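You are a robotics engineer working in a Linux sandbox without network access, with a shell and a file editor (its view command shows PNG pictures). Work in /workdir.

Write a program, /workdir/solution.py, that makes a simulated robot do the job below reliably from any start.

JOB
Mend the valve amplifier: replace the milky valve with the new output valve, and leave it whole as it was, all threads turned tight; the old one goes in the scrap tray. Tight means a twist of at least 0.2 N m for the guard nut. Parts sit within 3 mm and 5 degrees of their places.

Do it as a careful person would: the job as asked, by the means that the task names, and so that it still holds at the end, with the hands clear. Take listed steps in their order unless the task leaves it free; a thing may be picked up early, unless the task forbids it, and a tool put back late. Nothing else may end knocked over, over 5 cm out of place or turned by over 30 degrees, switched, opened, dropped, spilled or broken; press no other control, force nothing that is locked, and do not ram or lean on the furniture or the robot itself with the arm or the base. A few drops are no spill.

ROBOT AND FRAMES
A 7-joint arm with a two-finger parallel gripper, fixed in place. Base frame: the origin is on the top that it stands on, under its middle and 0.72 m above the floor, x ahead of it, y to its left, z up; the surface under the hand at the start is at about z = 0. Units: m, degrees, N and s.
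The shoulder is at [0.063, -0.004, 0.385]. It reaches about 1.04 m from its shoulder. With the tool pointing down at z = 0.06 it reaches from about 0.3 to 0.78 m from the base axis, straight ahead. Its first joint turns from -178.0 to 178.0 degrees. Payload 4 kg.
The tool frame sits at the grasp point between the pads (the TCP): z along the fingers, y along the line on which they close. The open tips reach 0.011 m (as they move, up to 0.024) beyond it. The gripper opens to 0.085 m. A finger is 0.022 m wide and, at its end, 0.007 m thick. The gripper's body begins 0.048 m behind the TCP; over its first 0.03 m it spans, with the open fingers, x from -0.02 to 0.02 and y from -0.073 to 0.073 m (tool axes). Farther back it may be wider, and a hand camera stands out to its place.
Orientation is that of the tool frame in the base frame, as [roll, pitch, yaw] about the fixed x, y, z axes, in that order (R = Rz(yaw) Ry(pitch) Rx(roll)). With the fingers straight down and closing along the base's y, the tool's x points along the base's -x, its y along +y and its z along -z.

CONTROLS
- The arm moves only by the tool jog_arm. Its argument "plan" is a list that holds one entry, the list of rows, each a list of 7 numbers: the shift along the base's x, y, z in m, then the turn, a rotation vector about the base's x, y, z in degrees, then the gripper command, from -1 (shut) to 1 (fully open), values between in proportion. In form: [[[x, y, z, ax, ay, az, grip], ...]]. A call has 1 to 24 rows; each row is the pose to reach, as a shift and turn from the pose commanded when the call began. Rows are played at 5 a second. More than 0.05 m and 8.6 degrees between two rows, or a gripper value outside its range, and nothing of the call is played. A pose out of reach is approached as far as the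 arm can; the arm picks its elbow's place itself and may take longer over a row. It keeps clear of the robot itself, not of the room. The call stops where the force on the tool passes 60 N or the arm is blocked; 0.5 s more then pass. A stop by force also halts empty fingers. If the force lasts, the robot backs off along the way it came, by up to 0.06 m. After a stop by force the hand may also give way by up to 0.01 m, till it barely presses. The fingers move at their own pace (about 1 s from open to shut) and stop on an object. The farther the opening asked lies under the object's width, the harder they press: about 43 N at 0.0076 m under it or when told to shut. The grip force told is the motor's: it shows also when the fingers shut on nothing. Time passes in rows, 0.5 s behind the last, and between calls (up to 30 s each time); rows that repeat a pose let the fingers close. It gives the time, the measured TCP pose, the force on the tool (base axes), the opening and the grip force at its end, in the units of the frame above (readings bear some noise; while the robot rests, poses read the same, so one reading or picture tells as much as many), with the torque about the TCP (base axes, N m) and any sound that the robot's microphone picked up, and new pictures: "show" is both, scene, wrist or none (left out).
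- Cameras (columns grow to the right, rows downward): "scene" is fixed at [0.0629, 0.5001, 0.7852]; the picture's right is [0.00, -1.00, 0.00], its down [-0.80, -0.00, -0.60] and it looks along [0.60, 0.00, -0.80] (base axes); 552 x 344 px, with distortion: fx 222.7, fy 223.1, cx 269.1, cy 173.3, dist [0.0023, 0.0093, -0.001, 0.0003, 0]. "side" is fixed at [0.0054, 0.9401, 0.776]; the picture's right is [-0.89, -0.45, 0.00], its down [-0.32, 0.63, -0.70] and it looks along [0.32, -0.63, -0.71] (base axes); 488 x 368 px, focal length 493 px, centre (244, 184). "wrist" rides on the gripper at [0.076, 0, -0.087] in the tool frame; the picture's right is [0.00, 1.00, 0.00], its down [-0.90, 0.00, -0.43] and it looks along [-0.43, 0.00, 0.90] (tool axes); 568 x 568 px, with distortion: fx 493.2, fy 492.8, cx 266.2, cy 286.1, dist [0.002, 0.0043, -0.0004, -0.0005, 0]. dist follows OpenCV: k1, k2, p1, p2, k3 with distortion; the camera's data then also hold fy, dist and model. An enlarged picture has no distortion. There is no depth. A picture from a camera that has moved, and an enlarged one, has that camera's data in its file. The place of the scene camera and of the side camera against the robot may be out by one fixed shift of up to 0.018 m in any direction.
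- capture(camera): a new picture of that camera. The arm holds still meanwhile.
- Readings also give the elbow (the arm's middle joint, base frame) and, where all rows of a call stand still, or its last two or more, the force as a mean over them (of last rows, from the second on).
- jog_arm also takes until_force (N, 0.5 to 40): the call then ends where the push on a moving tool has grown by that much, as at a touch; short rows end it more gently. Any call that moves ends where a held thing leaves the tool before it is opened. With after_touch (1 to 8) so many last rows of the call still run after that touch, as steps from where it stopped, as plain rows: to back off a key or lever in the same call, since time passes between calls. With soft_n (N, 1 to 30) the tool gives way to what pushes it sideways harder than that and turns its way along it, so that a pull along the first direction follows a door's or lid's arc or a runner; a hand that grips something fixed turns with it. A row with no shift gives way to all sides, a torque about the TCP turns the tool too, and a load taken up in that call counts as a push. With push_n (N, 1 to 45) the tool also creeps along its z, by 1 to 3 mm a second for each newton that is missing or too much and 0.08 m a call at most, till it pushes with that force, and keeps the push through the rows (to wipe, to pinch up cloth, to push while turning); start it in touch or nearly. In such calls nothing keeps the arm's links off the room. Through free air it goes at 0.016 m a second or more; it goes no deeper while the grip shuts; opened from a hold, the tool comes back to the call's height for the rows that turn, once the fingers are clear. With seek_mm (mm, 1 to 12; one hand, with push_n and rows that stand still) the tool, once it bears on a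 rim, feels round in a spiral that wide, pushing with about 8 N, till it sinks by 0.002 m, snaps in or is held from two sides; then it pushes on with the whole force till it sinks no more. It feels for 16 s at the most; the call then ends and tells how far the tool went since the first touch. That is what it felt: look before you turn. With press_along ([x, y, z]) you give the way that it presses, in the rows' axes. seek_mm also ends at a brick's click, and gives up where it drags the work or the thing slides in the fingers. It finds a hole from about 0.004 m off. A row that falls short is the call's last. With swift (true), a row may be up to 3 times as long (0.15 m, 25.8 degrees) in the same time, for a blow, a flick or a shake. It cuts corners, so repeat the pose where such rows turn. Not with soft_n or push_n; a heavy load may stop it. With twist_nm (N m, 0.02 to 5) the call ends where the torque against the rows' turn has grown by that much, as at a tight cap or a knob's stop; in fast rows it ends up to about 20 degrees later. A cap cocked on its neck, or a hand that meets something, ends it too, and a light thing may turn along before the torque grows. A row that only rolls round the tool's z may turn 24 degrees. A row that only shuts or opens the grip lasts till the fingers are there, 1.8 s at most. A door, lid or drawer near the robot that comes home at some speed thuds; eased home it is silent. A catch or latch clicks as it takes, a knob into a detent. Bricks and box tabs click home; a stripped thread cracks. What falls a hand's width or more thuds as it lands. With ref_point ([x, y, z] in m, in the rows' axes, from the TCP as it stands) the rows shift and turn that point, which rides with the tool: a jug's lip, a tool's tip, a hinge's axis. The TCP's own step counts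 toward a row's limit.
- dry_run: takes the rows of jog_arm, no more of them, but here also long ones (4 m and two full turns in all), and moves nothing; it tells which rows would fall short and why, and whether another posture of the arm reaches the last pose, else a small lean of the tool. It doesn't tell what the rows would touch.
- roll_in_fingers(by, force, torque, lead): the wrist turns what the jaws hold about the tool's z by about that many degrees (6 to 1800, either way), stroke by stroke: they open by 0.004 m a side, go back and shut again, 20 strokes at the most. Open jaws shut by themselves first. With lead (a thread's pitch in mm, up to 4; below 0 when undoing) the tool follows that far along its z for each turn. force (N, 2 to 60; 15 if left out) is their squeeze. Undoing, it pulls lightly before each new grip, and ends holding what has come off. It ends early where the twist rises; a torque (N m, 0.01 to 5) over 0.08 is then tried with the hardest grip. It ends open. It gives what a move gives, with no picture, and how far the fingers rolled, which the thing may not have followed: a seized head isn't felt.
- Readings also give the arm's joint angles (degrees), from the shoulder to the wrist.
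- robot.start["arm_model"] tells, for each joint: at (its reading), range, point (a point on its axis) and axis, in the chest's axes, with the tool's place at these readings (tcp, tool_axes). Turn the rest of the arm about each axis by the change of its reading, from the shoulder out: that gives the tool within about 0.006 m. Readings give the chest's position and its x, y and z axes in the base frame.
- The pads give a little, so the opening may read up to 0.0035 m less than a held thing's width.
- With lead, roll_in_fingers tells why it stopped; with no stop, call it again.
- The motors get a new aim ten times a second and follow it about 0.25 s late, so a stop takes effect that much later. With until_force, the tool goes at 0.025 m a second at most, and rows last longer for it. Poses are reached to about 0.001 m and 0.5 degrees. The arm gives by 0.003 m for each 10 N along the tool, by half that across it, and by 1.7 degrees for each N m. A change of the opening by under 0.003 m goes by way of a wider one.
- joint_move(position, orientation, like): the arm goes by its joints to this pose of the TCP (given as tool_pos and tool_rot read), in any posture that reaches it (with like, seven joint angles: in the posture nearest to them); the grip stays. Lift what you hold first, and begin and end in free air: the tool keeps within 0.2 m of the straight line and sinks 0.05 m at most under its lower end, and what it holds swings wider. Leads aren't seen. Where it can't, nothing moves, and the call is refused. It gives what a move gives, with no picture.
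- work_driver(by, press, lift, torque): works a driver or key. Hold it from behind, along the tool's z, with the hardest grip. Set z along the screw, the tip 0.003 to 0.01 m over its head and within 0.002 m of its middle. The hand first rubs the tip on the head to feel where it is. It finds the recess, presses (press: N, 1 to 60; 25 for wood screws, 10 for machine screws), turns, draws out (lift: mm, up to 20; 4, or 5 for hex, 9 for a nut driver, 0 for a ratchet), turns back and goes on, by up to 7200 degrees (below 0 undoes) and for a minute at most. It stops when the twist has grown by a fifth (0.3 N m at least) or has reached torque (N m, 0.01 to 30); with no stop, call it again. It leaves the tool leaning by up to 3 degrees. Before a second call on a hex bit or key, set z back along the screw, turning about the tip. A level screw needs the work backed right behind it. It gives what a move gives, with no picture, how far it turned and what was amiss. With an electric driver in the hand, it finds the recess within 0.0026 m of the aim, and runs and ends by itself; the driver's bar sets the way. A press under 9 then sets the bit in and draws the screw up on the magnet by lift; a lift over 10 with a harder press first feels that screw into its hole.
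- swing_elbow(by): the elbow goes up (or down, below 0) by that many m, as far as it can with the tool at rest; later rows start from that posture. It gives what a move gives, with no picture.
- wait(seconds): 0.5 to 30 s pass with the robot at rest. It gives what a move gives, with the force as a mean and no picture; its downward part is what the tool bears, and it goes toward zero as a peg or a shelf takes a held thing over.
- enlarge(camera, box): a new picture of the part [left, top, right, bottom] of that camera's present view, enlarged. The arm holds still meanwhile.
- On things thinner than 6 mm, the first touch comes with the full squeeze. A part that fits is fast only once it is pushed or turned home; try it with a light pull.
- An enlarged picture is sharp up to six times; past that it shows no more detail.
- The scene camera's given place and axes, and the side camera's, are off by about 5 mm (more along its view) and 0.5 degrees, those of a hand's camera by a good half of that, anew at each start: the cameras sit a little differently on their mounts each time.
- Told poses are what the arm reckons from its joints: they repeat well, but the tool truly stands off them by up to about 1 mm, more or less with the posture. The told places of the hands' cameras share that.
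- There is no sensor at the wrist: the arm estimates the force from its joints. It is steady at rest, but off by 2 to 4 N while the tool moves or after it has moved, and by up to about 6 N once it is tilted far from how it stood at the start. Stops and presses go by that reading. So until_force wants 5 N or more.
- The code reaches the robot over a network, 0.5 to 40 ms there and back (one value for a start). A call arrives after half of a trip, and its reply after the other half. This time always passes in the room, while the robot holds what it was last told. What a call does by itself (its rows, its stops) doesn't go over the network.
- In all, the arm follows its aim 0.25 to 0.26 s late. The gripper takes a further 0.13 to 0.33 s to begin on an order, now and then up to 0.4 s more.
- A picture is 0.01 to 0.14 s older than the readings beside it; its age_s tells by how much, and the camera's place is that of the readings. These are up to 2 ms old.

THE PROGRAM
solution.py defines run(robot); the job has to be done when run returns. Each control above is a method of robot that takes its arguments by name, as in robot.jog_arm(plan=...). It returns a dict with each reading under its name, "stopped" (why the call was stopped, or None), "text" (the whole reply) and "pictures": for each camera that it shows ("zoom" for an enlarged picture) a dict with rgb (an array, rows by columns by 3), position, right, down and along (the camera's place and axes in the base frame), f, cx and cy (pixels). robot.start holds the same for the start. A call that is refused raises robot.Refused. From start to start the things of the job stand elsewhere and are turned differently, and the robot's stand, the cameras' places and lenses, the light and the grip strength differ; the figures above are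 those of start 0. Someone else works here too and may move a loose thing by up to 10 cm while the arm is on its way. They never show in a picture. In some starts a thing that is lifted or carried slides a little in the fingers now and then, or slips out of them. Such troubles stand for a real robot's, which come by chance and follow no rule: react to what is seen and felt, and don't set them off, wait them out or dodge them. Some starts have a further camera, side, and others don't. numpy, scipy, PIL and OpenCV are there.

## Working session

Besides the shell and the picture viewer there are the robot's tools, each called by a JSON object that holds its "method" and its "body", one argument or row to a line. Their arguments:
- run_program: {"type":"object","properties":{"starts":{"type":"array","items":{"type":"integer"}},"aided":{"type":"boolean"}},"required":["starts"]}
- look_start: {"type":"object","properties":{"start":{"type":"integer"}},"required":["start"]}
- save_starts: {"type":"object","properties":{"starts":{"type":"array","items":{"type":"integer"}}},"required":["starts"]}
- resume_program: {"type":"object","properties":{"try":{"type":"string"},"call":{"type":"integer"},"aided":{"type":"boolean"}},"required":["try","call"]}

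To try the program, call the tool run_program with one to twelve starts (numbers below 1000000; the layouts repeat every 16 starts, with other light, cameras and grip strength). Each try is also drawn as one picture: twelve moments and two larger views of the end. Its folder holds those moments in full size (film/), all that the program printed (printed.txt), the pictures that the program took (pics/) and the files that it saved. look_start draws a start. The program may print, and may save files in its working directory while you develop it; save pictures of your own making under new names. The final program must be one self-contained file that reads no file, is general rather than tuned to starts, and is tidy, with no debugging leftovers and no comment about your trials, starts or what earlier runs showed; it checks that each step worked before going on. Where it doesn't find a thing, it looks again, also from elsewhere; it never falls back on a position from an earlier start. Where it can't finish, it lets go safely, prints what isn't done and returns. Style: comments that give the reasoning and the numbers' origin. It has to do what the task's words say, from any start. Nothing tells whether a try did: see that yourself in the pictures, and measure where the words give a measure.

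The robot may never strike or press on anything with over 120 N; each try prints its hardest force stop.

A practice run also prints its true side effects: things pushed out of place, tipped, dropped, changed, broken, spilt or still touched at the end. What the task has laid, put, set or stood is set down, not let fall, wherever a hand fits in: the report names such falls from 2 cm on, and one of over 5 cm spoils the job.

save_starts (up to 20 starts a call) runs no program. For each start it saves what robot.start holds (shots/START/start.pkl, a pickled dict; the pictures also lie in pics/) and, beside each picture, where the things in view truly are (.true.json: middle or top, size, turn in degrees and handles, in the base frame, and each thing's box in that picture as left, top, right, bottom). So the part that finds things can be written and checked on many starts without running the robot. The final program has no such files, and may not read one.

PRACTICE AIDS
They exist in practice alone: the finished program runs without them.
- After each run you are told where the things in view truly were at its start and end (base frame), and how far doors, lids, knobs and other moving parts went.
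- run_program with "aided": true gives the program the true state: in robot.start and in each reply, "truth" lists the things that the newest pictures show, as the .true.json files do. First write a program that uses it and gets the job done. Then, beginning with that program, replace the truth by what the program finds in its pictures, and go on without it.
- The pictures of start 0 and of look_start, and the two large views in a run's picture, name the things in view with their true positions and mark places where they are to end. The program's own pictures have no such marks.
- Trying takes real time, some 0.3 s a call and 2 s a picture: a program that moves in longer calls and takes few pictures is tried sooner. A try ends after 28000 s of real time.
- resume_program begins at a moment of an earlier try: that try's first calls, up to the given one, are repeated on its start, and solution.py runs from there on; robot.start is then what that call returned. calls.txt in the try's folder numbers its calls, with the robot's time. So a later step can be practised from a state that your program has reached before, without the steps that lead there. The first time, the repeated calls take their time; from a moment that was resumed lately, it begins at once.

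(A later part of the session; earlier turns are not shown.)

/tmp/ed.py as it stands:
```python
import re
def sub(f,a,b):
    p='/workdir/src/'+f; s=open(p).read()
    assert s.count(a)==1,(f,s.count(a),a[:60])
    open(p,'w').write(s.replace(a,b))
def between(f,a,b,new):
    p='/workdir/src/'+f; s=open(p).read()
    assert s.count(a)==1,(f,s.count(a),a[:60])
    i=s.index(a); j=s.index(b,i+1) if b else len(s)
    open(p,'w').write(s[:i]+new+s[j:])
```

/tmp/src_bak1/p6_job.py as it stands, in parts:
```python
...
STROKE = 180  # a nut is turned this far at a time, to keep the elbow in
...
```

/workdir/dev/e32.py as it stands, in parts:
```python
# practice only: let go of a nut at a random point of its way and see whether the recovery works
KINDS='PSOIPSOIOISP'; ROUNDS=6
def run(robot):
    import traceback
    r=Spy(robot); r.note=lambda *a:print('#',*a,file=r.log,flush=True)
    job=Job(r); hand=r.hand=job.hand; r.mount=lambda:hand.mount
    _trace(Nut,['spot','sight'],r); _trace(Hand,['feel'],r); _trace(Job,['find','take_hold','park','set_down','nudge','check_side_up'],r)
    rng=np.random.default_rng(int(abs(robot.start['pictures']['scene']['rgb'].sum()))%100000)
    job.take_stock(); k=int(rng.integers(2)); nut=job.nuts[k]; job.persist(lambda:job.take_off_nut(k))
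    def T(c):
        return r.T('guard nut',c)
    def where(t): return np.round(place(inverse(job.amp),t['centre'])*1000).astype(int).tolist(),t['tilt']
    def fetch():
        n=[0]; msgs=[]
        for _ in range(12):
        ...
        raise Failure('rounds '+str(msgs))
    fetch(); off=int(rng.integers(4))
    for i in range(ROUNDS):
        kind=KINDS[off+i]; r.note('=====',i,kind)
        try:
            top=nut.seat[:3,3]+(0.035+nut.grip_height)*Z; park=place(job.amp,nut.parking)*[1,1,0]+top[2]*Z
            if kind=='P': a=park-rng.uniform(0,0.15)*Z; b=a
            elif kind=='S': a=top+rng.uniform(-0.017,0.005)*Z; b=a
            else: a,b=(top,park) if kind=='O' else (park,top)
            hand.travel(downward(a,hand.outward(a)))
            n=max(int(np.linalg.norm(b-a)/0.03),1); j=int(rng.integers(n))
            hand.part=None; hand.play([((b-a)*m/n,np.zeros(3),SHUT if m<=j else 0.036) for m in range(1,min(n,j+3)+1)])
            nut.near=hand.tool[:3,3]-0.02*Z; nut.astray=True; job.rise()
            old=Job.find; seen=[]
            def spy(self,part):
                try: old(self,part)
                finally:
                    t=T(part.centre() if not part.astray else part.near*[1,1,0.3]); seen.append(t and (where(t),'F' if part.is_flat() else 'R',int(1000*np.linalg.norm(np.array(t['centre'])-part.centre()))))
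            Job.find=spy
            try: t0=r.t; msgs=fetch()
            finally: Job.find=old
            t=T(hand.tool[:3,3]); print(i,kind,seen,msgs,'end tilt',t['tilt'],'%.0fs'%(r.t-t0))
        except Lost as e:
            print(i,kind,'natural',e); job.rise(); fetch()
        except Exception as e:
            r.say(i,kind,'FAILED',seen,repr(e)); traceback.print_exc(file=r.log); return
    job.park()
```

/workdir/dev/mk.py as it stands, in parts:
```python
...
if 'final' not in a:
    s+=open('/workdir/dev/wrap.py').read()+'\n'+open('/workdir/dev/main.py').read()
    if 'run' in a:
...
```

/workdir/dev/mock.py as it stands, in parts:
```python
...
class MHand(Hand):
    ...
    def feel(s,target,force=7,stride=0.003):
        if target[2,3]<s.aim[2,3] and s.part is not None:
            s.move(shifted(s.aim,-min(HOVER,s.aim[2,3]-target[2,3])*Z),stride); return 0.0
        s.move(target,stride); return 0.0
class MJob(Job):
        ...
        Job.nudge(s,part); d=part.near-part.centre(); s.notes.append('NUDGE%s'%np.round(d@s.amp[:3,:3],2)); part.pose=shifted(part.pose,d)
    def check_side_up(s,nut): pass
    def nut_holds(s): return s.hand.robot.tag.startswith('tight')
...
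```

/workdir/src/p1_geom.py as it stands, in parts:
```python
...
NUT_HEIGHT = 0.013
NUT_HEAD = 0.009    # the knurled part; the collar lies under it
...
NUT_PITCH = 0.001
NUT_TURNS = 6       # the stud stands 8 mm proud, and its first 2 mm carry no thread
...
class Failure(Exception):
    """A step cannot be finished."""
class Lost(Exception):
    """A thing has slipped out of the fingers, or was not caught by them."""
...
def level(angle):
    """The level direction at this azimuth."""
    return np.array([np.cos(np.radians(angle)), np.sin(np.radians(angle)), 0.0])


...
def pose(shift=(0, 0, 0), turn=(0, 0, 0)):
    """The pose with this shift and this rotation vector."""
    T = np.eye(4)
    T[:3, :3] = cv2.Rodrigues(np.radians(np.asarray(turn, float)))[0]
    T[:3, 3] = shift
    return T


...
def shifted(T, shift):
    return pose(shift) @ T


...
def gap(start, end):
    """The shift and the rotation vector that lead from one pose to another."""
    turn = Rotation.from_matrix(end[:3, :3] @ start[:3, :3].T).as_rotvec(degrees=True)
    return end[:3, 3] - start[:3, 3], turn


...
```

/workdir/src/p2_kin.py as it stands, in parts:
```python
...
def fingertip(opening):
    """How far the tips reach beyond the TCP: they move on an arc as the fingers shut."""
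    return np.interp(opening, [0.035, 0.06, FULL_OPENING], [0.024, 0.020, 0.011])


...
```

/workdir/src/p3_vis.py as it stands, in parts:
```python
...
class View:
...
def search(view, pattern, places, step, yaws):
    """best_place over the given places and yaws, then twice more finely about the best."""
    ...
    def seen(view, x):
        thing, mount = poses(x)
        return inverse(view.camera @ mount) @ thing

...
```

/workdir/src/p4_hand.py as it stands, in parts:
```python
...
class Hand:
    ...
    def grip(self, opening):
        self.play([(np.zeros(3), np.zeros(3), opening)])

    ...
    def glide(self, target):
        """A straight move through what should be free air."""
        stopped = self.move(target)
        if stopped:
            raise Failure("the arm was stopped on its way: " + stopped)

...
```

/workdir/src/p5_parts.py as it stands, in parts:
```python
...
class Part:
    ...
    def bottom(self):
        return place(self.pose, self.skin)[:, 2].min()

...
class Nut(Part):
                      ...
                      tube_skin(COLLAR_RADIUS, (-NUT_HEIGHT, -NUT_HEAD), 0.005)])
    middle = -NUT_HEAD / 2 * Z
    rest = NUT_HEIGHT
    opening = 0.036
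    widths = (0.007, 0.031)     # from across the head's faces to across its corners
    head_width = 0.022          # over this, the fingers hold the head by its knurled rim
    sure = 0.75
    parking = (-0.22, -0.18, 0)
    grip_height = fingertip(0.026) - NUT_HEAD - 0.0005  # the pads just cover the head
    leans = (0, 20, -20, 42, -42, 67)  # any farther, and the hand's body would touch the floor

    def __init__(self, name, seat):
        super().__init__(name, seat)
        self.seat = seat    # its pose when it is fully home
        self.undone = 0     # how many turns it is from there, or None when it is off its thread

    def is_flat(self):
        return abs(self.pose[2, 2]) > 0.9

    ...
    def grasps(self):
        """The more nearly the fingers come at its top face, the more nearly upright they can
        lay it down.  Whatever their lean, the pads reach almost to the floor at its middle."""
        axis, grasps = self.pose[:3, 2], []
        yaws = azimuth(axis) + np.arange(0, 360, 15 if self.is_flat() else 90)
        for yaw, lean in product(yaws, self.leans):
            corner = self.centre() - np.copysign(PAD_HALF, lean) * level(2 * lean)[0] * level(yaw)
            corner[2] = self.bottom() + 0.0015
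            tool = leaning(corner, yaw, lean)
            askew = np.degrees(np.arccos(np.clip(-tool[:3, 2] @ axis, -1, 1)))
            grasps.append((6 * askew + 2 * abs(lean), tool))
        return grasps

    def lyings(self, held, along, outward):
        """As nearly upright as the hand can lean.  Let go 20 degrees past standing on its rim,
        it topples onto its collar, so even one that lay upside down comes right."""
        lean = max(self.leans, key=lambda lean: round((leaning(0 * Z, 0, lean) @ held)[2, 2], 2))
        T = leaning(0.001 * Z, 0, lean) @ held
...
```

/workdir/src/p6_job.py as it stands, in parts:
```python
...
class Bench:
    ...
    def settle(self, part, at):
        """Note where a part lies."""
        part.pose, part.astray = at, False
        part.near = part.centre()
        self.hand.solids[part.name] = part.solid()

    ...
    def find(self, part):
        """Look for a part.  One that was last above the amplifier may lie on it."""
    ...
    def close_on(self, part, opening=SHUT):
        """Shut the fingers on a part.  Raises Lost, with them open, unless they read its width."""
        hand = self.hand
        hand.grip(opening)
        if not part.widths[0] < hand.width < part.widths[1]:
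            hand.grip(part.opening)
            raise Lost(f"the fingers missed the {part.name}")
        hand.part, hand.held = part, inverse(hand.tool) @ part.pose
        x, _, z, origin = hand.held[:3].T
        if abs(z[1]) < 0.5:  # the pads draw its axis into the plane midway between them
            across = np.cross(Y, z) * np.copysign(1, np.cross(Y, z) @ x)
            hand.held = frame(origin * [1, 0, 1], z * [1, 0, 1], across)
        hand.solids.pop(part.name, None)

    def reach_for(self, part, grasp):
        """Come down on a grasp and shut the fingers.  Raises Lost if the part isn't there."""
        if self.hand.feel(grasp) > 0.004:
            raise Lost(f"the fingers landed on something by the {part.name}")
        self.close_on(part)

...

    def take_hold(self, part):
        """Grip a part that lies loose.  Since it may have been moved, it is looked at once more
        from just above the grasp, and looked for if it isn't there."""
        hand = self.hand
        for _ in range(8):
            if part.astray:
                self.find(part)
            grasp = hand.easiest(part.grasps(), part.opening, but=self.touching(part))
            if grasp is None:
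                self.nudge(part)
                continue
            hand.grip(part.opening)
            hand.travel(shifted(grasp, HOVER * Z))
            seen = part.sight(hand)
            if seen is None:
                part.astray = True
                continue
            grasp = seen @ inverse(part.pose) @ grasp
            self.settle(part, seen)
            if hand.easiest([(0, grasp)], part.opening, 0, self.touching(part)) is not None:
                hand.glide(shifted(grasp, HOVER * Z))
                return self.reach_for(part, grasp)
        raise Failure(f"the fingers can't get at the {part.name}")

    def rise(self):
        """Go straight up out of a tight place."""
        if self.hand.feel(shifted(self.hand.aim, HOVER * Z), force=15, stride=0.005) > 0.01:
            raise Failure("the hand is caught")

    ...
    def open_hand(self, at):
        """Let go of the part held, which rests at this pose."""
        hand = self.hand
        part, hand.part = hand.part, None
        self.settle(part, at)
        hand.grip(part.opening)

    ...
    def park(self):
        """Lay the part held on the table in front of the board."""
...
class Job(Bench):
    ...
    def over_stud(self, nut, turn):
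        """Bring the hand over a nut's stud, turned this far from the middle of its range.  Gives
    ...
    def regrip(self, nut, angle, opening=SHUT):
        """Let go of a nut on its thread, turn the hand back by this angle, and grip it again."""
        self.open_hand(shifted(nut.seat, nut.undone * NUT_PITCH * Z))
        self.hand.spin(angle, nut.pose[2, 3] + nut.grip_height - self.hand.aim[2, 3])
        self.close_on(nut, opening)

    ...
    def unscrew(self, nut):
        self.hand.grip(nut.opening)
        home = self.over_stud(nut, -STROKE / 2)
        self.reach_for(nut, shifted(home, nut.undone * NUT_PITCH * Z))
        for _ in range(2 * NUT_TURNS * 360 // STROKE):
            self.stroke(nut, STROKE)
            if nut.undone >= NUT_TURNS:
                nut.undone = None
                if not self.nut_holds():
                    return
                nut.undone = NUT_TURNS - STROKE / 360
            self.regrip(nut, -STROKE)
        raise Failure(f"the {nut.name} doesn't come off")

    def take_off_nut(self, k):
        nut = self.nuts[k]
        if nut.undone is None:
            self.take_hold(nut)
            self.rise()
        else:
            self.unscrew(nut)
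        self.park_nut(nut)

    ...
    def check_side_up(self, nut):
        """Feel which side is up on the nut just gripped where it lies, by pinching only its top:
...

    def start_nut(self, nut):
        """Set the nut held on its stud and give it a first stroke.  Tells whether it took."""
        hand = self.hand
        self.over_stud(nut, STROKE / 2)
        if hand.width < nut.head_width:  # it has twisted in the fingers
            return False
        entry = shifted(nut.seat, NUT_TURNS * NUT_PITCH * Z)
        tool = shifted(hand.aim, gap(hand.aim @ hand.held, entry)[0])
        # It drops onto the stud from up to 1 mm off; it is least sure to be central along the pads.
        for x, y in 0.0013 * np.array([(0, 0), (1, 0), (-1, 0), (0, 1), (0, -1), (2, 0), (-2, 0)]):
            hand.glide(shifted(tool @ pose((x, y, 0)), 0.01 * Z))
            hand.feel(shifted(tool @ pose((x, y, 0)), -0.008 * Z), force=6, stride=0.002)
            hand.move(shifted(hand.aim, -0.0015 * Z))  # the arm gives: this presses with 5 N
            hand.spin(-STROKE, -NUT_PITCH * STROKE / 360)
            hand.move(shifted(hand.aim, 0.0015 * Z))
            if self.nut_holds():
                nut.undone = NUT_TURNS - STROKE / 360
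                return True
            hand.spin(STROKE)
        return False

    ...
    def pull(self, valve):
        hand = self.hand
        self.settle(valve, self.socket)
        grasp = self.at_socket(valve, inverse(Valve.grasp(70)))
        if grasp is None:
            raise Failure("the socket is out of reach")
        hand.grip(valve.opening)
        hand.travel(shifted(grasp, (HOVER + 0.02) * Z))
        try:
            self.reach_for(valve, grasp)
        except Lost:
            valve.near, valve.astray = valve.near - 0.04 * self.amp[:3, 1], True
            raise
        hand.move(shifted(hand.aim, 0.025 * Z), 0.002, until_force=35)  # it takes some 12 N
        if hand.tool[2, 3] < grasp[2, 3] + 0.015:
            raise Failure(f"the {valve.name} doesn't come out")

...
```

{"method": "run_program", "body": {
  "starts": [0,3,4,8],
  "aided": true
}}

```text
start 0: the program ran to its end; ended at 1802 s after 887 calls; force stops 0; side effects: none; picture: runs/021_start0/film.png
truly, at the start (base frame, m): valve guard middle [0.29, 0.39, 0.158], turned -90.0 degrees; rectifier valve middle [0.29, 0.446, 0.111], turned -90.0 degrees; new output valve middle [0.381, 0.635, 0.025], turned 28.0 degrees; red driver valve middle [0.29, 0.334, 0.111], turned -90.0 degrees; guard nut middle [0.29, 0.495, 0.172], turned -90.0 degrees; guard nut middle [0.29, 0.285, 0.172], turned -90.0 degrees; milky valve middle [0.29, 0.39, 0.111], turned -90.0 degrees; scrap tray inside top [0.315, 0.168, 0.013], turned -90.0 degrees; boom microphone middle [0.58, 0.08, 0.287], turned 90.0 degrees; valve amplifier middle [0.319, 0.39, 0.092], turned -90.0 degrees; amplifier leaflet middle [0.599, 0.465, 0.133], turned -82.0 degrees; red work board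 middle [0.315, 0.39, 0.013], turned -90.0 degrees; scrap tray middle [0.315, 0.168, 0.023], turned -90.0 degrees
truly, at the end (base frame, m): valve guard middle [0.29, 0.39, 0.159], turned -90.0 degrees; rectifier valve middle [0.29, 0.446, 0.111], turned -90.0 degrees; new output valve middle [0.354, 0.619, 0.025], turned -144.0 degrees; red driver valve middle [0.29, 0.334, 0.111], turned -90.0 degrees; guard nut middle [0.29, 0.495, 0.172], turned -90.0 degrees; guard nut middle [0.109, 0.608, 0.007], turned -72.0 degrees; milky valve middle [0.29, 0.39, 0.111], turned -90.0 degrees; scrap tray inside top [0.315, 0.168, 0.013], turned -90.0 degrees; red work board middle [0.315, 0.39, 0.013], turned -90.0 degrees; valve amplifier middle [0.319, 0.39, 0.092], turned -90.0 degrees
0 S [(([105, -1, 178], 0), 'F', 3), (([-222, -181, 7], 0), 'F', 1), (([-224, -142, 7], 0), 'F', 1), (([-206, -181, 12], 90), 'R', 2), (([-218, -181, 7], 0), 'F', 1), (([-220, -218, 7], 0), 'F', 1), (([-232, -181, 7], 0), 'F', 2)] ['had to be la', 'lies upside ', 'lies upside ', 'had to be la', 'had to be la', 'lies upside ', 'lies upside '] end tilt 0 423s
1 O [(([-54, -84, 16], 180), 'F', 3), (([-217, -184, 7], 180), 'F', 1), (([-198, -181, 7], 0), 'F', 1)] ['had to be la', 'lies upside ', 'had to be la'] end tilt 0 179s
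2 I [(([-175, -154, 7], 0), 'F', 1)] [] end tilt 1 35s
3 P [(([-299, -74, 9], 38), 'R', 6), (([-302, -117, 7], 0), 'F', 2), (([-211, -181, 12], 90), 'R', 1), (([-220, -181, 7], 0), 'F', 1)] ['lies upside ', 'had to be la', 'had to be la'] end tilt 0 225s
4 S [(([105, -1, 178], 0), 'F', 3), (([-222, -180, 7], 0), 'F', 1)] ['had to be la'] end tilt 0 81s
5 O [(([-113, -130, 7], 180), 'F', 3), (([-217, -180, 12], 90), 'R', 2), (([-213, -181, 7], 0), 'F', 1)] ['lies upside ', 'had to be la', 'had to be la'] end tilt 0 175s

start 3: the program ran to its end; ended at 248 s after 125 calls; force stops 0; side effects: mend nut0 is still touched; picture: runs/021_start3/film.png
truly, at the start (base frame, m): valve guard middle [0.552, 0.141, 0.158], turned -135.0 degrees; rectifier valve middle [0.591, 0.181, 0.111], turned -135.0 degrees; new output valve middle [0.623, 0.345, 0.025], turned 91.0 degrees; red driver valve middle [0.512, 0.102, 0.111], turned -135.0 degrees; guard nut middle [0.626, 0.216, 0.172], turned -135.0 degrees; guard nut middle [0.477, 0.067, 0.172], turned -135.0 degrees; milky valve middle [0.552, 0.141, 0.111], turned -135.0 degrees; scrap tray inside top [0.412, -0.033, 0.013], turned -135.0 degrees; valve amplifier middle [0.572, 0.121, 0.092], turned -135.0 degrees; red work board middle [0.569, 0.124, 0.013], turned -135.0 degrees; scrap tray middle [0.412, -0.033, 0.023], turned -135.0 degrees; boom microphone middle [0.537, -0.283, 0.287], turned 45.0 degrees
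truly, at the end (base frame, m): valve guard middle [0.551, 0.141, 0.159], turned -135.0 degrees; rectifier valve middle [0.591, 0.181, 0.111], turned -135.0 degrees; new output valve middle [0.624, 0.316, 0.025], turned -78.0 degrees; red driver valve middle [0.512, 0.102, 0.111], turned -135.0 degrees; guard nut middle [0.625, 0.216, 0.178], turned -7.0 degrees; guard nut middle [0.477, 0.067, 0.172], turned -135.0 degrees; milky valve middle [0.551, 0.141, 0.111], turned -135.0 degrees; scrap tray inside top [0.412, -0.033, 0.013], turned -135.0 degrees; valve amplifier middle [0.572, 0.121, 0.092], turned -135.0 degrees; red work board middle [0.569, 0.124, 0.013], turned -135.0 degrees; amplifier leaflet middle [0.862, -0.009, 0.133], turned -139.0 degrees; scrap tray middle [0.412, -0.033, 0.023], turned -135.0 degrees
[125 t248] 0 S FAILED [(([-105, 0, 178], 0), 'F', 3)] Failure('the hand is caught')

start 4: the program ran to its end; ended at 842 s after 469 calls; force stops 0; side effects: none; picture: runs/021_start4/film.png
truly, at the start (base frame, m): valve guard middle [0.516, 0.106, 0.158], turned -135.0 degrees; rectifier valve middle [0.556, 0.146, 0.111], turned -135.0 degrees; new output valve middle [0.616, 0.303, 0.024], turned -94.0 degrees; red driver valve middle [0.477, 0.066, 0.111], turned -135.0 degrees; guard nut middle [0.59, 0.18, 0.172], turned -135.0 degrees; guard nut middle [0.442, 0.032, 0.172], turned -135.0 degrees; milky valve middle [0.516, 0.106, 0.111], turned -135.0 degrees; scrap tray inside top [0.377, -0.069, 0.013], turned -135.0 degrees; boom microphone middle [0.502, -0.318, 0.287], turned 45.0 degrees; valve amplifier middle [0.537, 0.085, 0.092], turned -135.0 degrees; scrap tray middle [0.377, -0.069,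 0.023], turned -135.0 degrees; red work board middle [0.534, 0.088, 0.013], turned -135.0 degrees; amplifier leaflet middle [0.737, -0.103, 0.133], turned -135.0 degrees
truly, at the end (base frame, m): valve guard middle [0.516, 0.106, 0.159], turned -135.0 degrees; rectifier valve middle [0.556, 0.145, 0.111], turned -135.0 degrees; new output valve middle [0.616, 0.303, 0.024], turned -94.0 degrees; red driver valve middle [0.477, 0.066, 0.111], turned -135.0 degrees; guard nut middle [0.591, 0.18, 0.172], turned -135.0 degrees; guard nut middle [0.543, 0.39, 0.007], turned 152.0 degrees; milky valve middle [0.516, 0.106, 0.111], turned -135.0 degrees; scrap tray inside top [0.377, -0.069, 0.013], turned -135.0 degrees; red work board middle [0.534, 0.088, 0.013], turned -135.0 degrees; valve amplifier middle [0.537, 0.085, 0.092], turned -135.0 degrees
0 S [(([105, -1, 178], 0), 'F', 3), (([-224, -179, 7], 0), 'F', 1)] ['had to be la'] end tilt 0 61s
1 O [(([16, -180, 7], 180), 'F', 2), (([-225, -199, 7], 0), 'F', 1), (([-226, -162, 7], 0), 'F', 1)] ['lies upside ', 'had to be la', 'lies upside '] end tilt 0 159s
2 I [(([-64, -184, 7], 180), 'F', 2), (([-222, -200, 7], 0), 'F', 1)] ['lies upside ', 'had to be la'] end tilt 0 108s
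3 P [(([-217, -194, 7], 180), 'F', 1), (([-219, -182, 12], 90), 'R', 2), (([-219, -181, 7], 0), 'F', 1)] ['lies upside ', 'had to be la', 'had to be la'] end tilt 0 142s
4 S [(([106, 0, 178], 0), 'F', 3), (([-224, -179, 7], 0), 'F', 1)] ['had to be la'] end tilt 0 61s
5 O [(([-240, -149, 7], 0), 'F', 1)] [] end tilt 1 29s

start 8: the program ran to its end; ended at 598 s after 321 calls; force stops 0; side effects: mend nut0 is still touched; picture: runs/021_start8/film.png
truly, at the start (base frame, m): valve guard middle [0.446, 0.106, 0.158], turned -135.0 degrees; rectifier valve middle [0.485, 0.146, 0.111], turned -135.0 degrees; new output valve middle [0.662, 0.227, 0.024], turned -126.0 degrees; red driver valve middle [0.406, 0.066, 0.111], turned -135.0 degrees; guard nut middle [0.52, 0.18, 0.172], turned -135.0 degrees; guard nut middle [0.371, 0.032, 0.172], turned -135.0 degrees; milky valve middle [0.446, 0.106, 0.111], turned -135.0 degrees; scrap tray inside top [0.306, -0.069, 0.013], turned -135.0 degrees; boom microphone middle [0.431, -0.318, 0.287], turned 45.0 degrees; amplifier leaflet middle [0.723, -0.049, 0.133], turned -131.0 degrees; valve amplifier middle [0.466, 0.085, 0.092], turned -135.0 degrees; scrap tray middle [0.306, -0.069, 0.023], turned -135.0 degrees; red work board middle [0.463, 0.088, 0.013], turned -135.0 degrees
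truly, at the end (base frame, m): valve guard middle [0.444, 0.106, 0.159], turned -134.0 degrees; rectifier valve middle [0.483, 0.146, 0.111], turned -134.0 degrees; new output valve middle [0.662, 0.227, 0.024], turned -126.0 degrees; red driver valve middle [0.405, 0.066, 0.111], turned -134.0 degrees; guard nut middle [0.518, 0.181, 0.178], turned 128.0 degrees; guard nut middle [0.371, 0.031, 0.172], turned -134.0 degrees; milky valve middle [0.444, 0.106, 0.111], turned -134.0 degrees; scrap tray inside top [0.306, -0.068, 0.013], turned -135.0 degrees; valve amplifier middle [0.465, 0.086, 0.092], turned -134.0 degrees; red work board middle [0.463, 0.088, 0.013], turned -135.0 degrees; amplifier leaflet middle [0.723, -0.049, 0.133], turned -131.0 degrees; scrap tray middle [0.306, -0.068, 0.023], turned -135.0 degrees
0 O [(([-158, -46, 16], 180), 'F', 2), (([-215, -179, 7], 180), 'F', 1), (([-220, -197, 7], 0), 'F', 1)] ['had to be la', 'lies upside ', 'had to be la'] end tilt 0 143s
1 I [(([-89, -103, 16], 180), 'F', 2), (([-224, -198, 7], 0), 'F', 1)] ['lies upside ', 'had to be la'] end tilt 1 107s
2 P [(([-233, -230, 12], 90), 'R', 1), (([-220, -180, 7], 0), 'F', 1)] ['had to be la'] end tilt 0 82s
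[321 t598] 3 S FAILED [(([-104, 1, 178], 0), 'F', 3)] Failure('the hand is caught')
```

```bash
cd /workdir && for s in 0 4 8; do echo == $s; python3 - <<E
import re
L=open('runs/021_start$s/log.txt').read().split('\n')
for i,l in enumerate(L):
    if l.startswith('# > check_side_up'):
        out=[]
        for m in L[i-1:i+9]:
            if m.startswith('# LOST') or m.startswith('# feel'): out.append(m[2:6]); break
            g=re.search(r'\| \[.*?,.*?,(.*?)\].* w (\S+) (\S+)',m)
            if g: out.append('z%s w%.1f'%(g[1],float(g[2])*1000))
        tl=[m for m in L[max(0,i-14):i] if 'sight' in m and 'tilt' in m]
        print(out, tl[-1][-60:] if tl else '')
E
done; tail -32 runs/021_start3/log.txt | cut -c1-260 | head -20
```

```text
== 0
['z25.5 w25.6', 'z25.5 w36.4', 'z34.7 w36.4', 'z37.5 w0.0', 'z36.5 w36.0', 'z36.5 w36.0', 'z33.2 w0.0', 'z33.2 w36.0', 'LOST'] 0.  ,  0.  ,  0.  ]), 'true-est [ 0.   -1.15 -1.5 ] tilt 0')
['z25.6 w25.6', 'z25.5 w36.4', 'z34.7 w36.4', 'z37.2 w0.0', 'z37.2 w0.0', 'z36.2 w36.0', 'z36.2 w36.0', 'z32.9 w0.0', 'z32.8 w36.0'] 0.  ,  0.  ,  0.  ]), 'true-est [-0.08 -0.3  -1.5 ] tilt 0')
['z25.4 w24.0', 'z25.4 w36.0', 'z34.9 w36.0', 'z34.3 w0.0', 'z35.7 w0.0', 'z35.7 w36.0', 'z33.1 w36.0', 'z33.1 w0.0', 'z33.1 w36.0'] 0.  ,  0.  ,  0.  ]), 'true-est [ 0.05 -1.09 -1.5 ] tilt 0')
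['z25.8 w25.6', 'z25.8 w36.0', 'z35.1 w36.0', 'z37.3 w0.0', 'z36.2 w36.0', 'z36.1 w36.0', 'z37.5 w0.0', 'z37.1 w36.0', 'LOST'] 0.  ,  0.  ,  0.  ]), 'true-est [-0.2  -0.76 -1.5 ] tilt 0')
['z25.8 w24.0', 'z25.7 w36.0', 'z34.9 w36.0', 'z34.9 w12.8', 'z34.9 w36.0', 'LOST'] 0.  , 0.  , 0.  ]), 'true-est [-0.35 -1.89 -1.5 ] tilt 180')
['z25.3 w24.0', 'z25.2 w36.0', 'z35.4 w36.0', 'z37.3 w0.0', 'z36.3 w36.0', 'z35.9 w36.0', 'z37.4 w0.0', 'z37.1 w36.0', 'LOST'] 0.  ,  0.  ,  0.  ]), 'true-est [-1.06 -0.99 -1.5 ] tilt 0')
['z25.1 w25.6', 'z25.1 w36.0', 'z35.2 w36.0', 'z37.3 w0.0', 'z34.9 w36.0', 'z33.0 w36.0', 'z33.2 w26.0', 'z33.1 w35.6', 'z25.7 w35.6'] 0.  ,  0.  ,  0.  ]), 'true-est [-0.8  -1.02 -1.5 ] tilt 0')
['z25.6 w25.6', 'z25.5 w36.0', 'z34.8 w36.0', 'z37.2 w0.0', 'z37.2 w0.0', 'z35.1 w36.0', 'z32.9 w36.0', 'z32.9 w0.0', 'z32.8 w36.0'] 0.  ,  0.  ,  0.  ]), 'true-est [-0.81 -0.63 -1.5 ] tilt 0')
['z25.0 w25.6', 'z25.0 w36.4', 'z35.1 w36.4', 'z37.4 w0.0', 'z37.2 w36.0', 'z32.9 w36.0', 'z41.1 w10.8', 'z42.6 w36.4', 'LOST'] 0.  ,  0.  ,  0.  ]), 'true-est [-1.24 -0.05 -1.5 ] tilt 0')
['z25.2 w24.0', 'z25.2 w36.0', 'z35.3 w36.0', 'z37.5 w0.0', 'z36.1 w36.0', 'z36.0 w36.0', 'z33.2 w0.0', 'z33.1 w36.0', 'LOST'] 0.  ,  0.  ,  0.  ]), 'true-est [-0.39 -0.3  -1.5 ] tilt 0')
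['z25.5 w25.6', 'z25.5 w36.4', 'z35.9 w36.4', 'z37.0 w0.0', 'z37.3 w0.0', 'z35.4 w36.0', 'z32.9 w36.0', 'z32.7 w0.0', 'z32.7 w36.0'] 0.  ,  0.  ,  0.  ]), 'true-est [-0.27 -1.28 -1.5 ] tilt 0')
['z25.7 w25.6', 'z25.6 w36.4', 'z34.8 w36.4', 'z35.1 w25.6', 'z34.9 w36.0', 'z25.8 w36.0', 'feel'] , 0.  , 0.  , 0.  ]), 'true-est [-0.91 -1.42 -1.5 ] tilt 0')
['z25.3 w24.0', 'z25.2 w36.0', 'z34.5 w36.0', 'z34.7 w12.8', 'z34.6 w36.0', 'LOST']   ,  0.  ,  0.  ]), 'true-est [-0.89 -2.25 -1.5 ] tilt 180')
['z26.2 w24.0', 'z26.2 w36.0', 'z35.6 w36.0', 'z37.2 w0.0', 'z35.4 w36.0', 'z33.4 w36.0', 'z33.5 w24.0', 'z33.5 w36.0', 'z24.9 w36.0'] , 0.  , 0.  , 0.  ]), 'true-est [-0.94 -1.09 -1.5 ] tilt 0')
['z25.2 w25.2', 'z25.1 w35.6', 'z34.2 w35.6', 'z34.2 w25.2', 'z35.0 w36.0', 'z24.6 w36.0', 'feel'] , 0.  , 0.  , 0.  ]), 'true-est [-0.29 -1.28 -1.5 ] tilt 0')
['z25.2 w25.6', 'z25.1 w36.4', 'z35.2 w36.4', 'z37.4 w0.0', 'z36.5 w36.0', 'z36.4 w36.0', 'z37.3 w0.0', 'z37.1 w36.0', 'LOST'] 0.  ,  0.  ,  0.  ]), 'true-est [-0.4  -0.25 -1.5 ] tilt 0')
['z25.0 w24.0', 'z25.0 w36.0', 'z34.5 w36.0', 'z34.7 w24.0', 'z34.6 w36.0', 'z25.5 w36.0', 'feel'] 0.  ,  0.  ,  0.  ]), 'true-est [ 0.02 -0.38 -1.5 ] tilt 0')
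['z26.7 w24.0', 'z26.7 w36.0', 'z34.2 w36.0', 'z37.4 w0.0', 'z37.3 w36.0', 'z32.6 w36.0', 'z32.7 w24.0', 'z32.6 w36.0', 'z25.1 w36.0'] 0.  ,  0.  ,  0.  ]), 'true-est [-0.26 -1.14 -1.5 ] tilt 0')
['z25.3 w25.6', 'z25.3 w36.4', 'z35.1 w36.4', 'z34.3 w13.6', 'z34.3 w36.4', 'LOST']   ,  0.  ,  0.  ]), 'true-est [ 1.95 -0.27 -1.5 ] tilt 180')
['z25.1 w24.0', 'z25.0 w36.0', 'z35.3 w36.0', 'z34.7 w24.0', 'z34.6 w36.0', 'z25.0 w36.0', 'feel'] 0.  ,  0.  ,  0.  ]), 'true-est [-0.47 -0.72 -1.5 ] tilt 0')
== 4
['z25.7 w25.7', 'z25.7 w36.3', 'z35.3 w36.3', 'z36.5 w0.0', 'z34.6 w36.0', 'z32.4 w36.0', 'z32.6 w25.7', 'z32.5 w36.3', 'z25.6 w36.3'] , 0.  , 0.  , 0.  ]), 'true-est [-0.13 -0.06 -1.5 ] tilt 0')
['z25.3 w24.8', 'z25.2 w35.7', 'z35.2 w35.7', 'z36.7 w0.0', 'z34.6 w36.0', 'z33.2 w36.0', 'z32.8 w24.8', 'z32.8 w35.7', 'z25.5 w35.7'] , 0.  , 0.  , 0.  ]), 'true-est [ 0.14 -0.04 -1.5 ] tilt 0')
['z26.1 w25.1', 'z26.0 w36.0', 'z34.8 w36.3', 'z36.8 w0.0', 'z36.7 w36.0', 'z32.9 w36.0', 'z33.4 w13.6', 'z33.4 w36.3', 'LOST'] 0.  , 0.  , 0.  ]), 'true-est [-1.3  -0.51 -1.5 ] tilt 180')
['z25.3 w23.9', 'z25.3 w36.0', 'z34.7 w36.0', 'z36.8 w0.0', 'z35.9 w36.0', 'z35.9 w36.0', 'z32.6 w0.0', 'z32.6 w36.0', 'LOST'] , 0.  , 0.  , 0.  ]), 'true-est [-0.33 -0.74 -1.5 ] tilt 0')
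['z25.5 w25.7', 'z25.5 w36.3', 'z34.7 w36.3', 'z36.6 w0.0', 'z34.3 w36.0', 'z33.4 w36.0', 'z33.3 w25.7', 'z33.4 w36.3', 'z25.4 w36.3'] 0.  ,  0.  ,  0.  ]), 'true-est [-0.54 -0.22 -1.5 ] tilt 0')
['z25.3 w23.9', 'z25.3 w36.0', 'z34.9 w36.0', 'z35.1 w12.7', 'z34.9 w36.3', 'LOST']  , 0. , 0. , 0. ]), 'true-est [-1.68 -0.53 -1.5 ] tilt 180')
['z25.1 w23.9', 'z25.1 w36.0', 'z35.3 w36.0', 'z36.5 w0.0', 'z35.0 w36.0', 'z32.7 w36.0', 'z32.9 w23.9', 'z32.8 w36.0', 'z25.5 w36.0'] , 0.  , 0.  , 0.  ]), 'true-est [-0.3  -0.51 -1.5 ] tilt 0')
['z25.0 w25.7', 'z25.0 w36.3', 'z35.1 w36.3', 'z35.1 w13.6', 'z35.0 w36.0', 'LOST'] 0.  , 0.  , 0.  ]), 'true-est [-1.43 -1.97 -1.5 ] tilt 180')
['z25.5 w23.9', 'z25.5 w36.0', 'z35.7 w36.0', 'z36.6 w0.0', 'z34.8 w36.0', 'z32.5 w36.0', 'z32.7 w23.9', 'z32.6 w36.0', 'z25.6 w36.0'] , 0.  , 0.  , 0.  ]), 'true-est [-0.21 -0.68 -1.5 ] tilt 0')
['z25.1 w25.1', 'z25.1 w36.0', 'z35.3 w36.0', 'z36.7 w0.0', 'z34.4 w36.0', 'z33.6 w36.0', 'z33.7 w25.1', 'z33.2 w36.0', 'z25.6 w36.0'] , 0.  , 0.  , 0.  ]), 'true-est [ 0.08 -0.42 -1.5 ] tilt 0')
['z25.5 w23.9', 'z25.4 w36.0', 'z35.4 w36.0', 'z36.8 w0.0', 'z34.7 w36.0', 'z32.4 w36.0', 'z33.4 w23.9', 'z33.0 w36.0', 'z25.4 w36.0'] , 0.  , 0.  , 0.  ]), 'true-est [-0.74  0.18 -1.5 ] tilt 0')
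== 8
['z25.2 w24.0', 'z25.2 w35.7', 'z34.5 w35.7', 'z36.9 w0.0', 'z34.6 w36.0', 'z33.0 w36.0', 'z33.2 w24.0', 'z33.1 w36.0', 'z25.1 w36.0'] , 0.  , 0.  , 0.  ]), 'true-est [-0.88 -1.26 -1.5 ] tilt 0')
['z26.0 w24.0', 'z25.6 w36.0', 'z34.7 w36.0', 'z34.4 w12.9', 'z34.4 w36.0', 'LOST'] 0.  , 0.  , 0.  ]), 'true-est [-1.74 -2.11 -1.5 ] tilt 180')
['z25.2 w24.0', 'z25.2 w36.0', 'z35.6 w36.0', 'z37.0 w0.0', 'z34.6 w36.0', 'z32.6 w36.0', 'z32.8 w24.0', 'z32.7 w36.0', 'z25.7 w36.0'] , 0.  , 0.  , 0.  ]), 'true-est [-0.61 -0.83 -1.5 ] tilt 0')
['z34.6 w24.0', 'z34.6 w36.0', 'z44.3 w36.0', 'z44.4 w12.9', 'z44.3 w36.0', 'LOST']   ,  0.  ,  0.  ]), 'true-est [ 0.69 -2.59 -1.5 ] tilt 180')
['z25.5 w25.5', 'z25.5 w36.3', 'z34.8 w36.3', 'z36.9 w0.0', 'z34.8 w36.0', 'z32.9 w36.0', 'z32.6 w26.1', 'z32.6 w36.3', 'z25.9 w36.3'] .  , 0.  , 0.  , 0.  ]), 'true-est [-0.5 -1.3 -1.5] tilt 0')
['z25.2 w24.0', 'z25.1 w36.0', 'z34.9 w36.0', 'z37.0 w0.0', 'z34.8 w36.0', 'z32.8 w36.0', 'z32.9 w24.0', 'z32.9 w36.0', 'z25.3 w36.0'] , 0.  , 0.  , 0.  ]), 'true-est [-0.85 -0.59 -1.5 ] tilt 0')
# feel short -0.3
# > take_hold second nut
# > find second nut
115 joint t235 {like: [19,27,0,85,-3,48,3]} | [613.8,205.2,357.7] [-178.1,-20.7,20.3] F [2.5,1.7,-0.3] Mz -0.11 w 0.0361 0.1 [18,27,-2,85,-2,48,2] 
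116 jog_a t236 {n: 1,end: [0.0,0.0,0.0,0.0,0.0,0.0,85]} | [613.6,205.1,357.0] [-178.1,-20.7,20.3] F [1.01,-0.16,0.16] Mz 0.09 w 0.0851 0.1 [18,27,-2,85,-2,48,2] 
117 capture find
# spot second nut 0.90 65 true-est [1.47 0.82 3.5 ] tilt 0
118 jog_a t239 {n: 1,end: [0.0,0.0,0.0,0.0,0.0,0.0,36]} | [613.6,205.1,357.0] [-178.1,-20.7,20.3] F [0.95,-0.53,-0.08] Mz 0.08 w 0.0361 0.0 [18,27,-2,85,-2,48,2] 
119 joint t240 {like: [21,48,0,65,0,67,-6]} | [624.7,215.1,231.4] [-179.8,0.0,15.1] F [0.8,2.3,2.6] Mz 0.2 w 0.0361 0.1 [21,48,1,65,-1,67,-5] 
120 enlarge sight
# sight second nut (array([-1.57, -0.53,  0.  ,  0.  ,  0.  ,  0.  ]), 'true-est [3.03 1.35 3.5 ] tilt 0')
121 jog_a t241 {n: 1,end: [-1.6,-0.5,0.0,0.0,0.0,0.0,36]} | [623.1,215.1,231.3] [-179.8,0.0,15.1] F [1.1,1.9,0.9] Mz 0.13 w 0.0361 0.1 [21,48,1,65,-1,67,-5] 
122 jog_a t245 {until_force: 7,n: 14,end: [0.0,0.0,-40.0,0.0,0.0,0.0,36]} | [622.4,214.0,191.4] [-179.8,0.0,15.1] F [0.7,0.9,1.4] Mz 0.25 w 0.0361 0.0 [21,51,1,68,-1,62,-5] 
# feel short -0.1
123 jog_a t246 {n: 1,end: [0.0,0.0,0.0,0.0,0.0,0.0,0]} | [622.2,214.5,191.4] [-179.8,0.0,15.1] F [0.3,1.96,1.75] Mz 0.21 w 0.0241 44.6 [21,51,1,68,-1,62,-5] 
124 jog_a t247 {until_force: 15,n: 9,end: [0.0,0.0,40.0,0.0,0.0,0.0,0]} | [622.2,214.8,191.5] [-179.8,0.2,15.1] F [-1.1,2.4,0.8] Mz 0.17 w 0.0241 44.8 [21,51,1,68,-1,62,-5] stopped in row 4: the force on the tool changed by as much as was asked; the commanded 
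125 jog_a t248 {until_force: 15,n: 8,end: [0.0,0.0,40.0,0.0,0.0,0.0,0]} | [622.1,214.8,191.6] [-179.8,0.3,15.2] F [-0.8,0.7,0.6] Mz 0.13 w 0.0241 44.5 [21,51,1,67,-1,62,-5] stopped in row 3: the force on the tool changed by as much as was asked; the commanded 
# feel short 39.9
# 0 S FAILED [(([-105, 0, 178], 0), 'F', 3)] Failure('the hand is caught')
Traceback (most recent call last):
```

```bash
cd /workdir && cat > /tmp/e4.py <<'E'
exec(open('/tmp/ed.py').read())
sub('p6_job.py','''            hand.grip(part.opening)
            raise Lost(f"the fingers missed the {part.name}")
''','''            hand.grip(part.opening)
            part.astray = True
            raise Lost(f"the fingers missed the {part.name}")
''')
sub('p6_job.py','''> 0.004:
            raise Lost(f"the fingers landed''','''> 0.004:
            part.astray = True
            raise Lost(f"the fingers landed''')
sub('p6_job.py','''    def take_hold(self, part):
        """Grip a part that lies loose.  Since it may have been moved, it is looked at once more
        from just above the grasp, and looked for if it isn't there."""
''','''    def approach(self, part):
        """Bring the hand over a part that lies loose, and give the grasp.  Since the part may
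        have been moved, it is looked at once more from there, and looked for if it is gone."""
''')
sub('p6_job.py','''                return self.reach_for(part, grasp)
        raise Failure(f"the fingers can't get at the {part.name}")
''','''                return grasp
        raise Failure(f"the fingers can't get at the {part.name}")

    def take_hold(self, part):
        self.reach_for(part, self.approach(part))
''')
sub('p6_job.py','''            valve.near, valve.astray = valve.near - 0.04 * self.amp[:3, 1], True
''','''            valve.near = valve.near - 0.04 * self.amp[:3, 1]
''')
sub('p6_job.py','''        self.hand.grip(nut.opening)
        home = self.over_stud(nut, -STROKE / 2)
''','''        self.settle(nut, nut.on_thread())
        self.hand.grip(nut.opening)
        home = self.over_stud(nut, -STROKE / 2)
''')
sub('p6_job.py','self.open_hand(shifted(nut.seat, nut.undone * NUT_PITCH * Z))','self.open_hand(nut.on_thread())')
sub('p5_parts.py','''    def is_flat(self):''','''    def on_thread(self):
        return shifted(self.seat, self.undone * NUT_PITCH * Z)

    def is_flat(self):''')
between('p6_job.py','    def take_off_nut(self','    def start_nut','''    def is_on_stud(self, nut):
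        """Whether a nut is on its stud; one that slips just over it drops back onto the thread."""
        if nut.astray:
            self.find(nut)
            if np.linalg.norm(gap(nut.pose, nut.seat)[0]) > 0.006:
                nut.undone = None
            elif nut.undone is None:
                nut.undone = NUT_TURNS
        return nut.undone is not None

    def take_off_nut(self, k):
        nut = self.nuts[k]
        if self.is_on_stud(nut):
            self.unscrew(nut)
        else:
            self.take_hold(nut)
            self.rise()
        self.park_nut(nut)

    def park_nut(self, nut):
        """It may topple as it is let go, so it is looked for before it is next gripped."""
        self.park()
        nut.astray = True

    def feels_upright(self, nut, grasp):
        """Set the fingertips on a nut's head, on either side of where its collar may be.  If the
        collar is up, they go deeper by its 4 mm; if the nut is askew, they stop higher."""
        hand = self.hand
        hand.grip(0.019)
        height = hand.feel(grasp, force=6) + nut.tip_height
        hand.glide(shifted(grasp, 0.02 * Z))
        hand.grip(nut.opening)
        if height < (NUT_HEAD + NUT_HEIGHT) / 2:
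            self.settle(nut, nut.pose @ pose(-NUT_HEIGHT * Z, 180 * X))
            raise Lost(f"the {nut.name} lies upside down")
        return height < NUT_HEIGHT + 0.0025

    def lift_nut_upright(self, nut):
        """A nut that can't be gripped upright and square is laid down more nearly so."""
        if self.is_on_stud(nut):
            return self.unscrew(nut)
        grasp = self.approach(nut)
        upright = min(nut.pose[2, 2], -grasp[2, 2]) > 0.99 and self.feels_upright(nut, grasp)
        self.reach_for(nut, grasp)
        self.rise()
        if not upright:
            self.park_nut(nut)
            raise Lost(f"the {nut.name} had to be laid upright")

''')
sub('p5_parts.py','corner[2] = self.bottom() + 0.0015','corner[2] = self.bottom() + self.tip_height')
sub('p5_parts.py','''    grip_height = fingertip(0.026) - NUT_HEAD - 0.0005  # the pads just cover the head
''','''    grip_height = fingertip(0.026) - NUT_HEAD - 0.0005  # on its stud, the pads just cover the head
    tip_height = 0.0015         # when it lies loose, they end this far over the floor
''')
E
python3 /tmp/e4.py
python3 - <<'E'
s=open('/workdir/dev/e32.py').read()
s=s.replace("'take_hold','park'","'approach','park'").replace("'check_side_up'","'feels_upright','unscrew'")
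s=s.replace("KINDS='PSOIPSOIOISP'; ROUNDS=6","KINDS='GOISGOIGOISG'; ROUNDS=7")
s=s.replace("""            else: a,b=(top,park) if kind=='O' else (park,top)
""","""            elif kind=='G': a=top+rng.uniform(-0.012,0.01)*Z+rng.uniform(0.004,0.02)*level(rng.uniform(0,360)); b=a
            else: a,b=(top,park) if kind=='O' else (park,top)
""")
s=s.replace("j=int(rng.integers(n))","j=int(rng.integers(n)) if kind not in 'OI' else int(rng.integers(0,max(n*0.4,2))) if kind=='O' else int(rng.integers(n*0.4,n-1))")
s=s.replace("t=T(hand.tool[:3,3]); print(i,kind,seen,msgs,","t=T(hand.tool[:3,3]); print(i,kind,str(seen[0]).replace(' ',''),[x and x[0][1] for x in seen[1:]],''.join(m[0] for m in msgs),")
open('/workdir/dev/e32.py','w').write(s)
s=open('/workdir/dev/mock.py').read()
s=s.replace("def check_side_up(s,nut): pass","def feels_upright(s,nut,grasp): return True")
open('/workdir/dev/mock.py','w').write(s)
s=open('/workdir/dev/main.py').read()
s=s.replace("'find','take_hold',","'find','approach','feels_upright',")
open('/workdir/dev/main.py','w').write(s)
E
python3 dev/mk.py extra=dev/e32.py
```

```text
1950 lines
```

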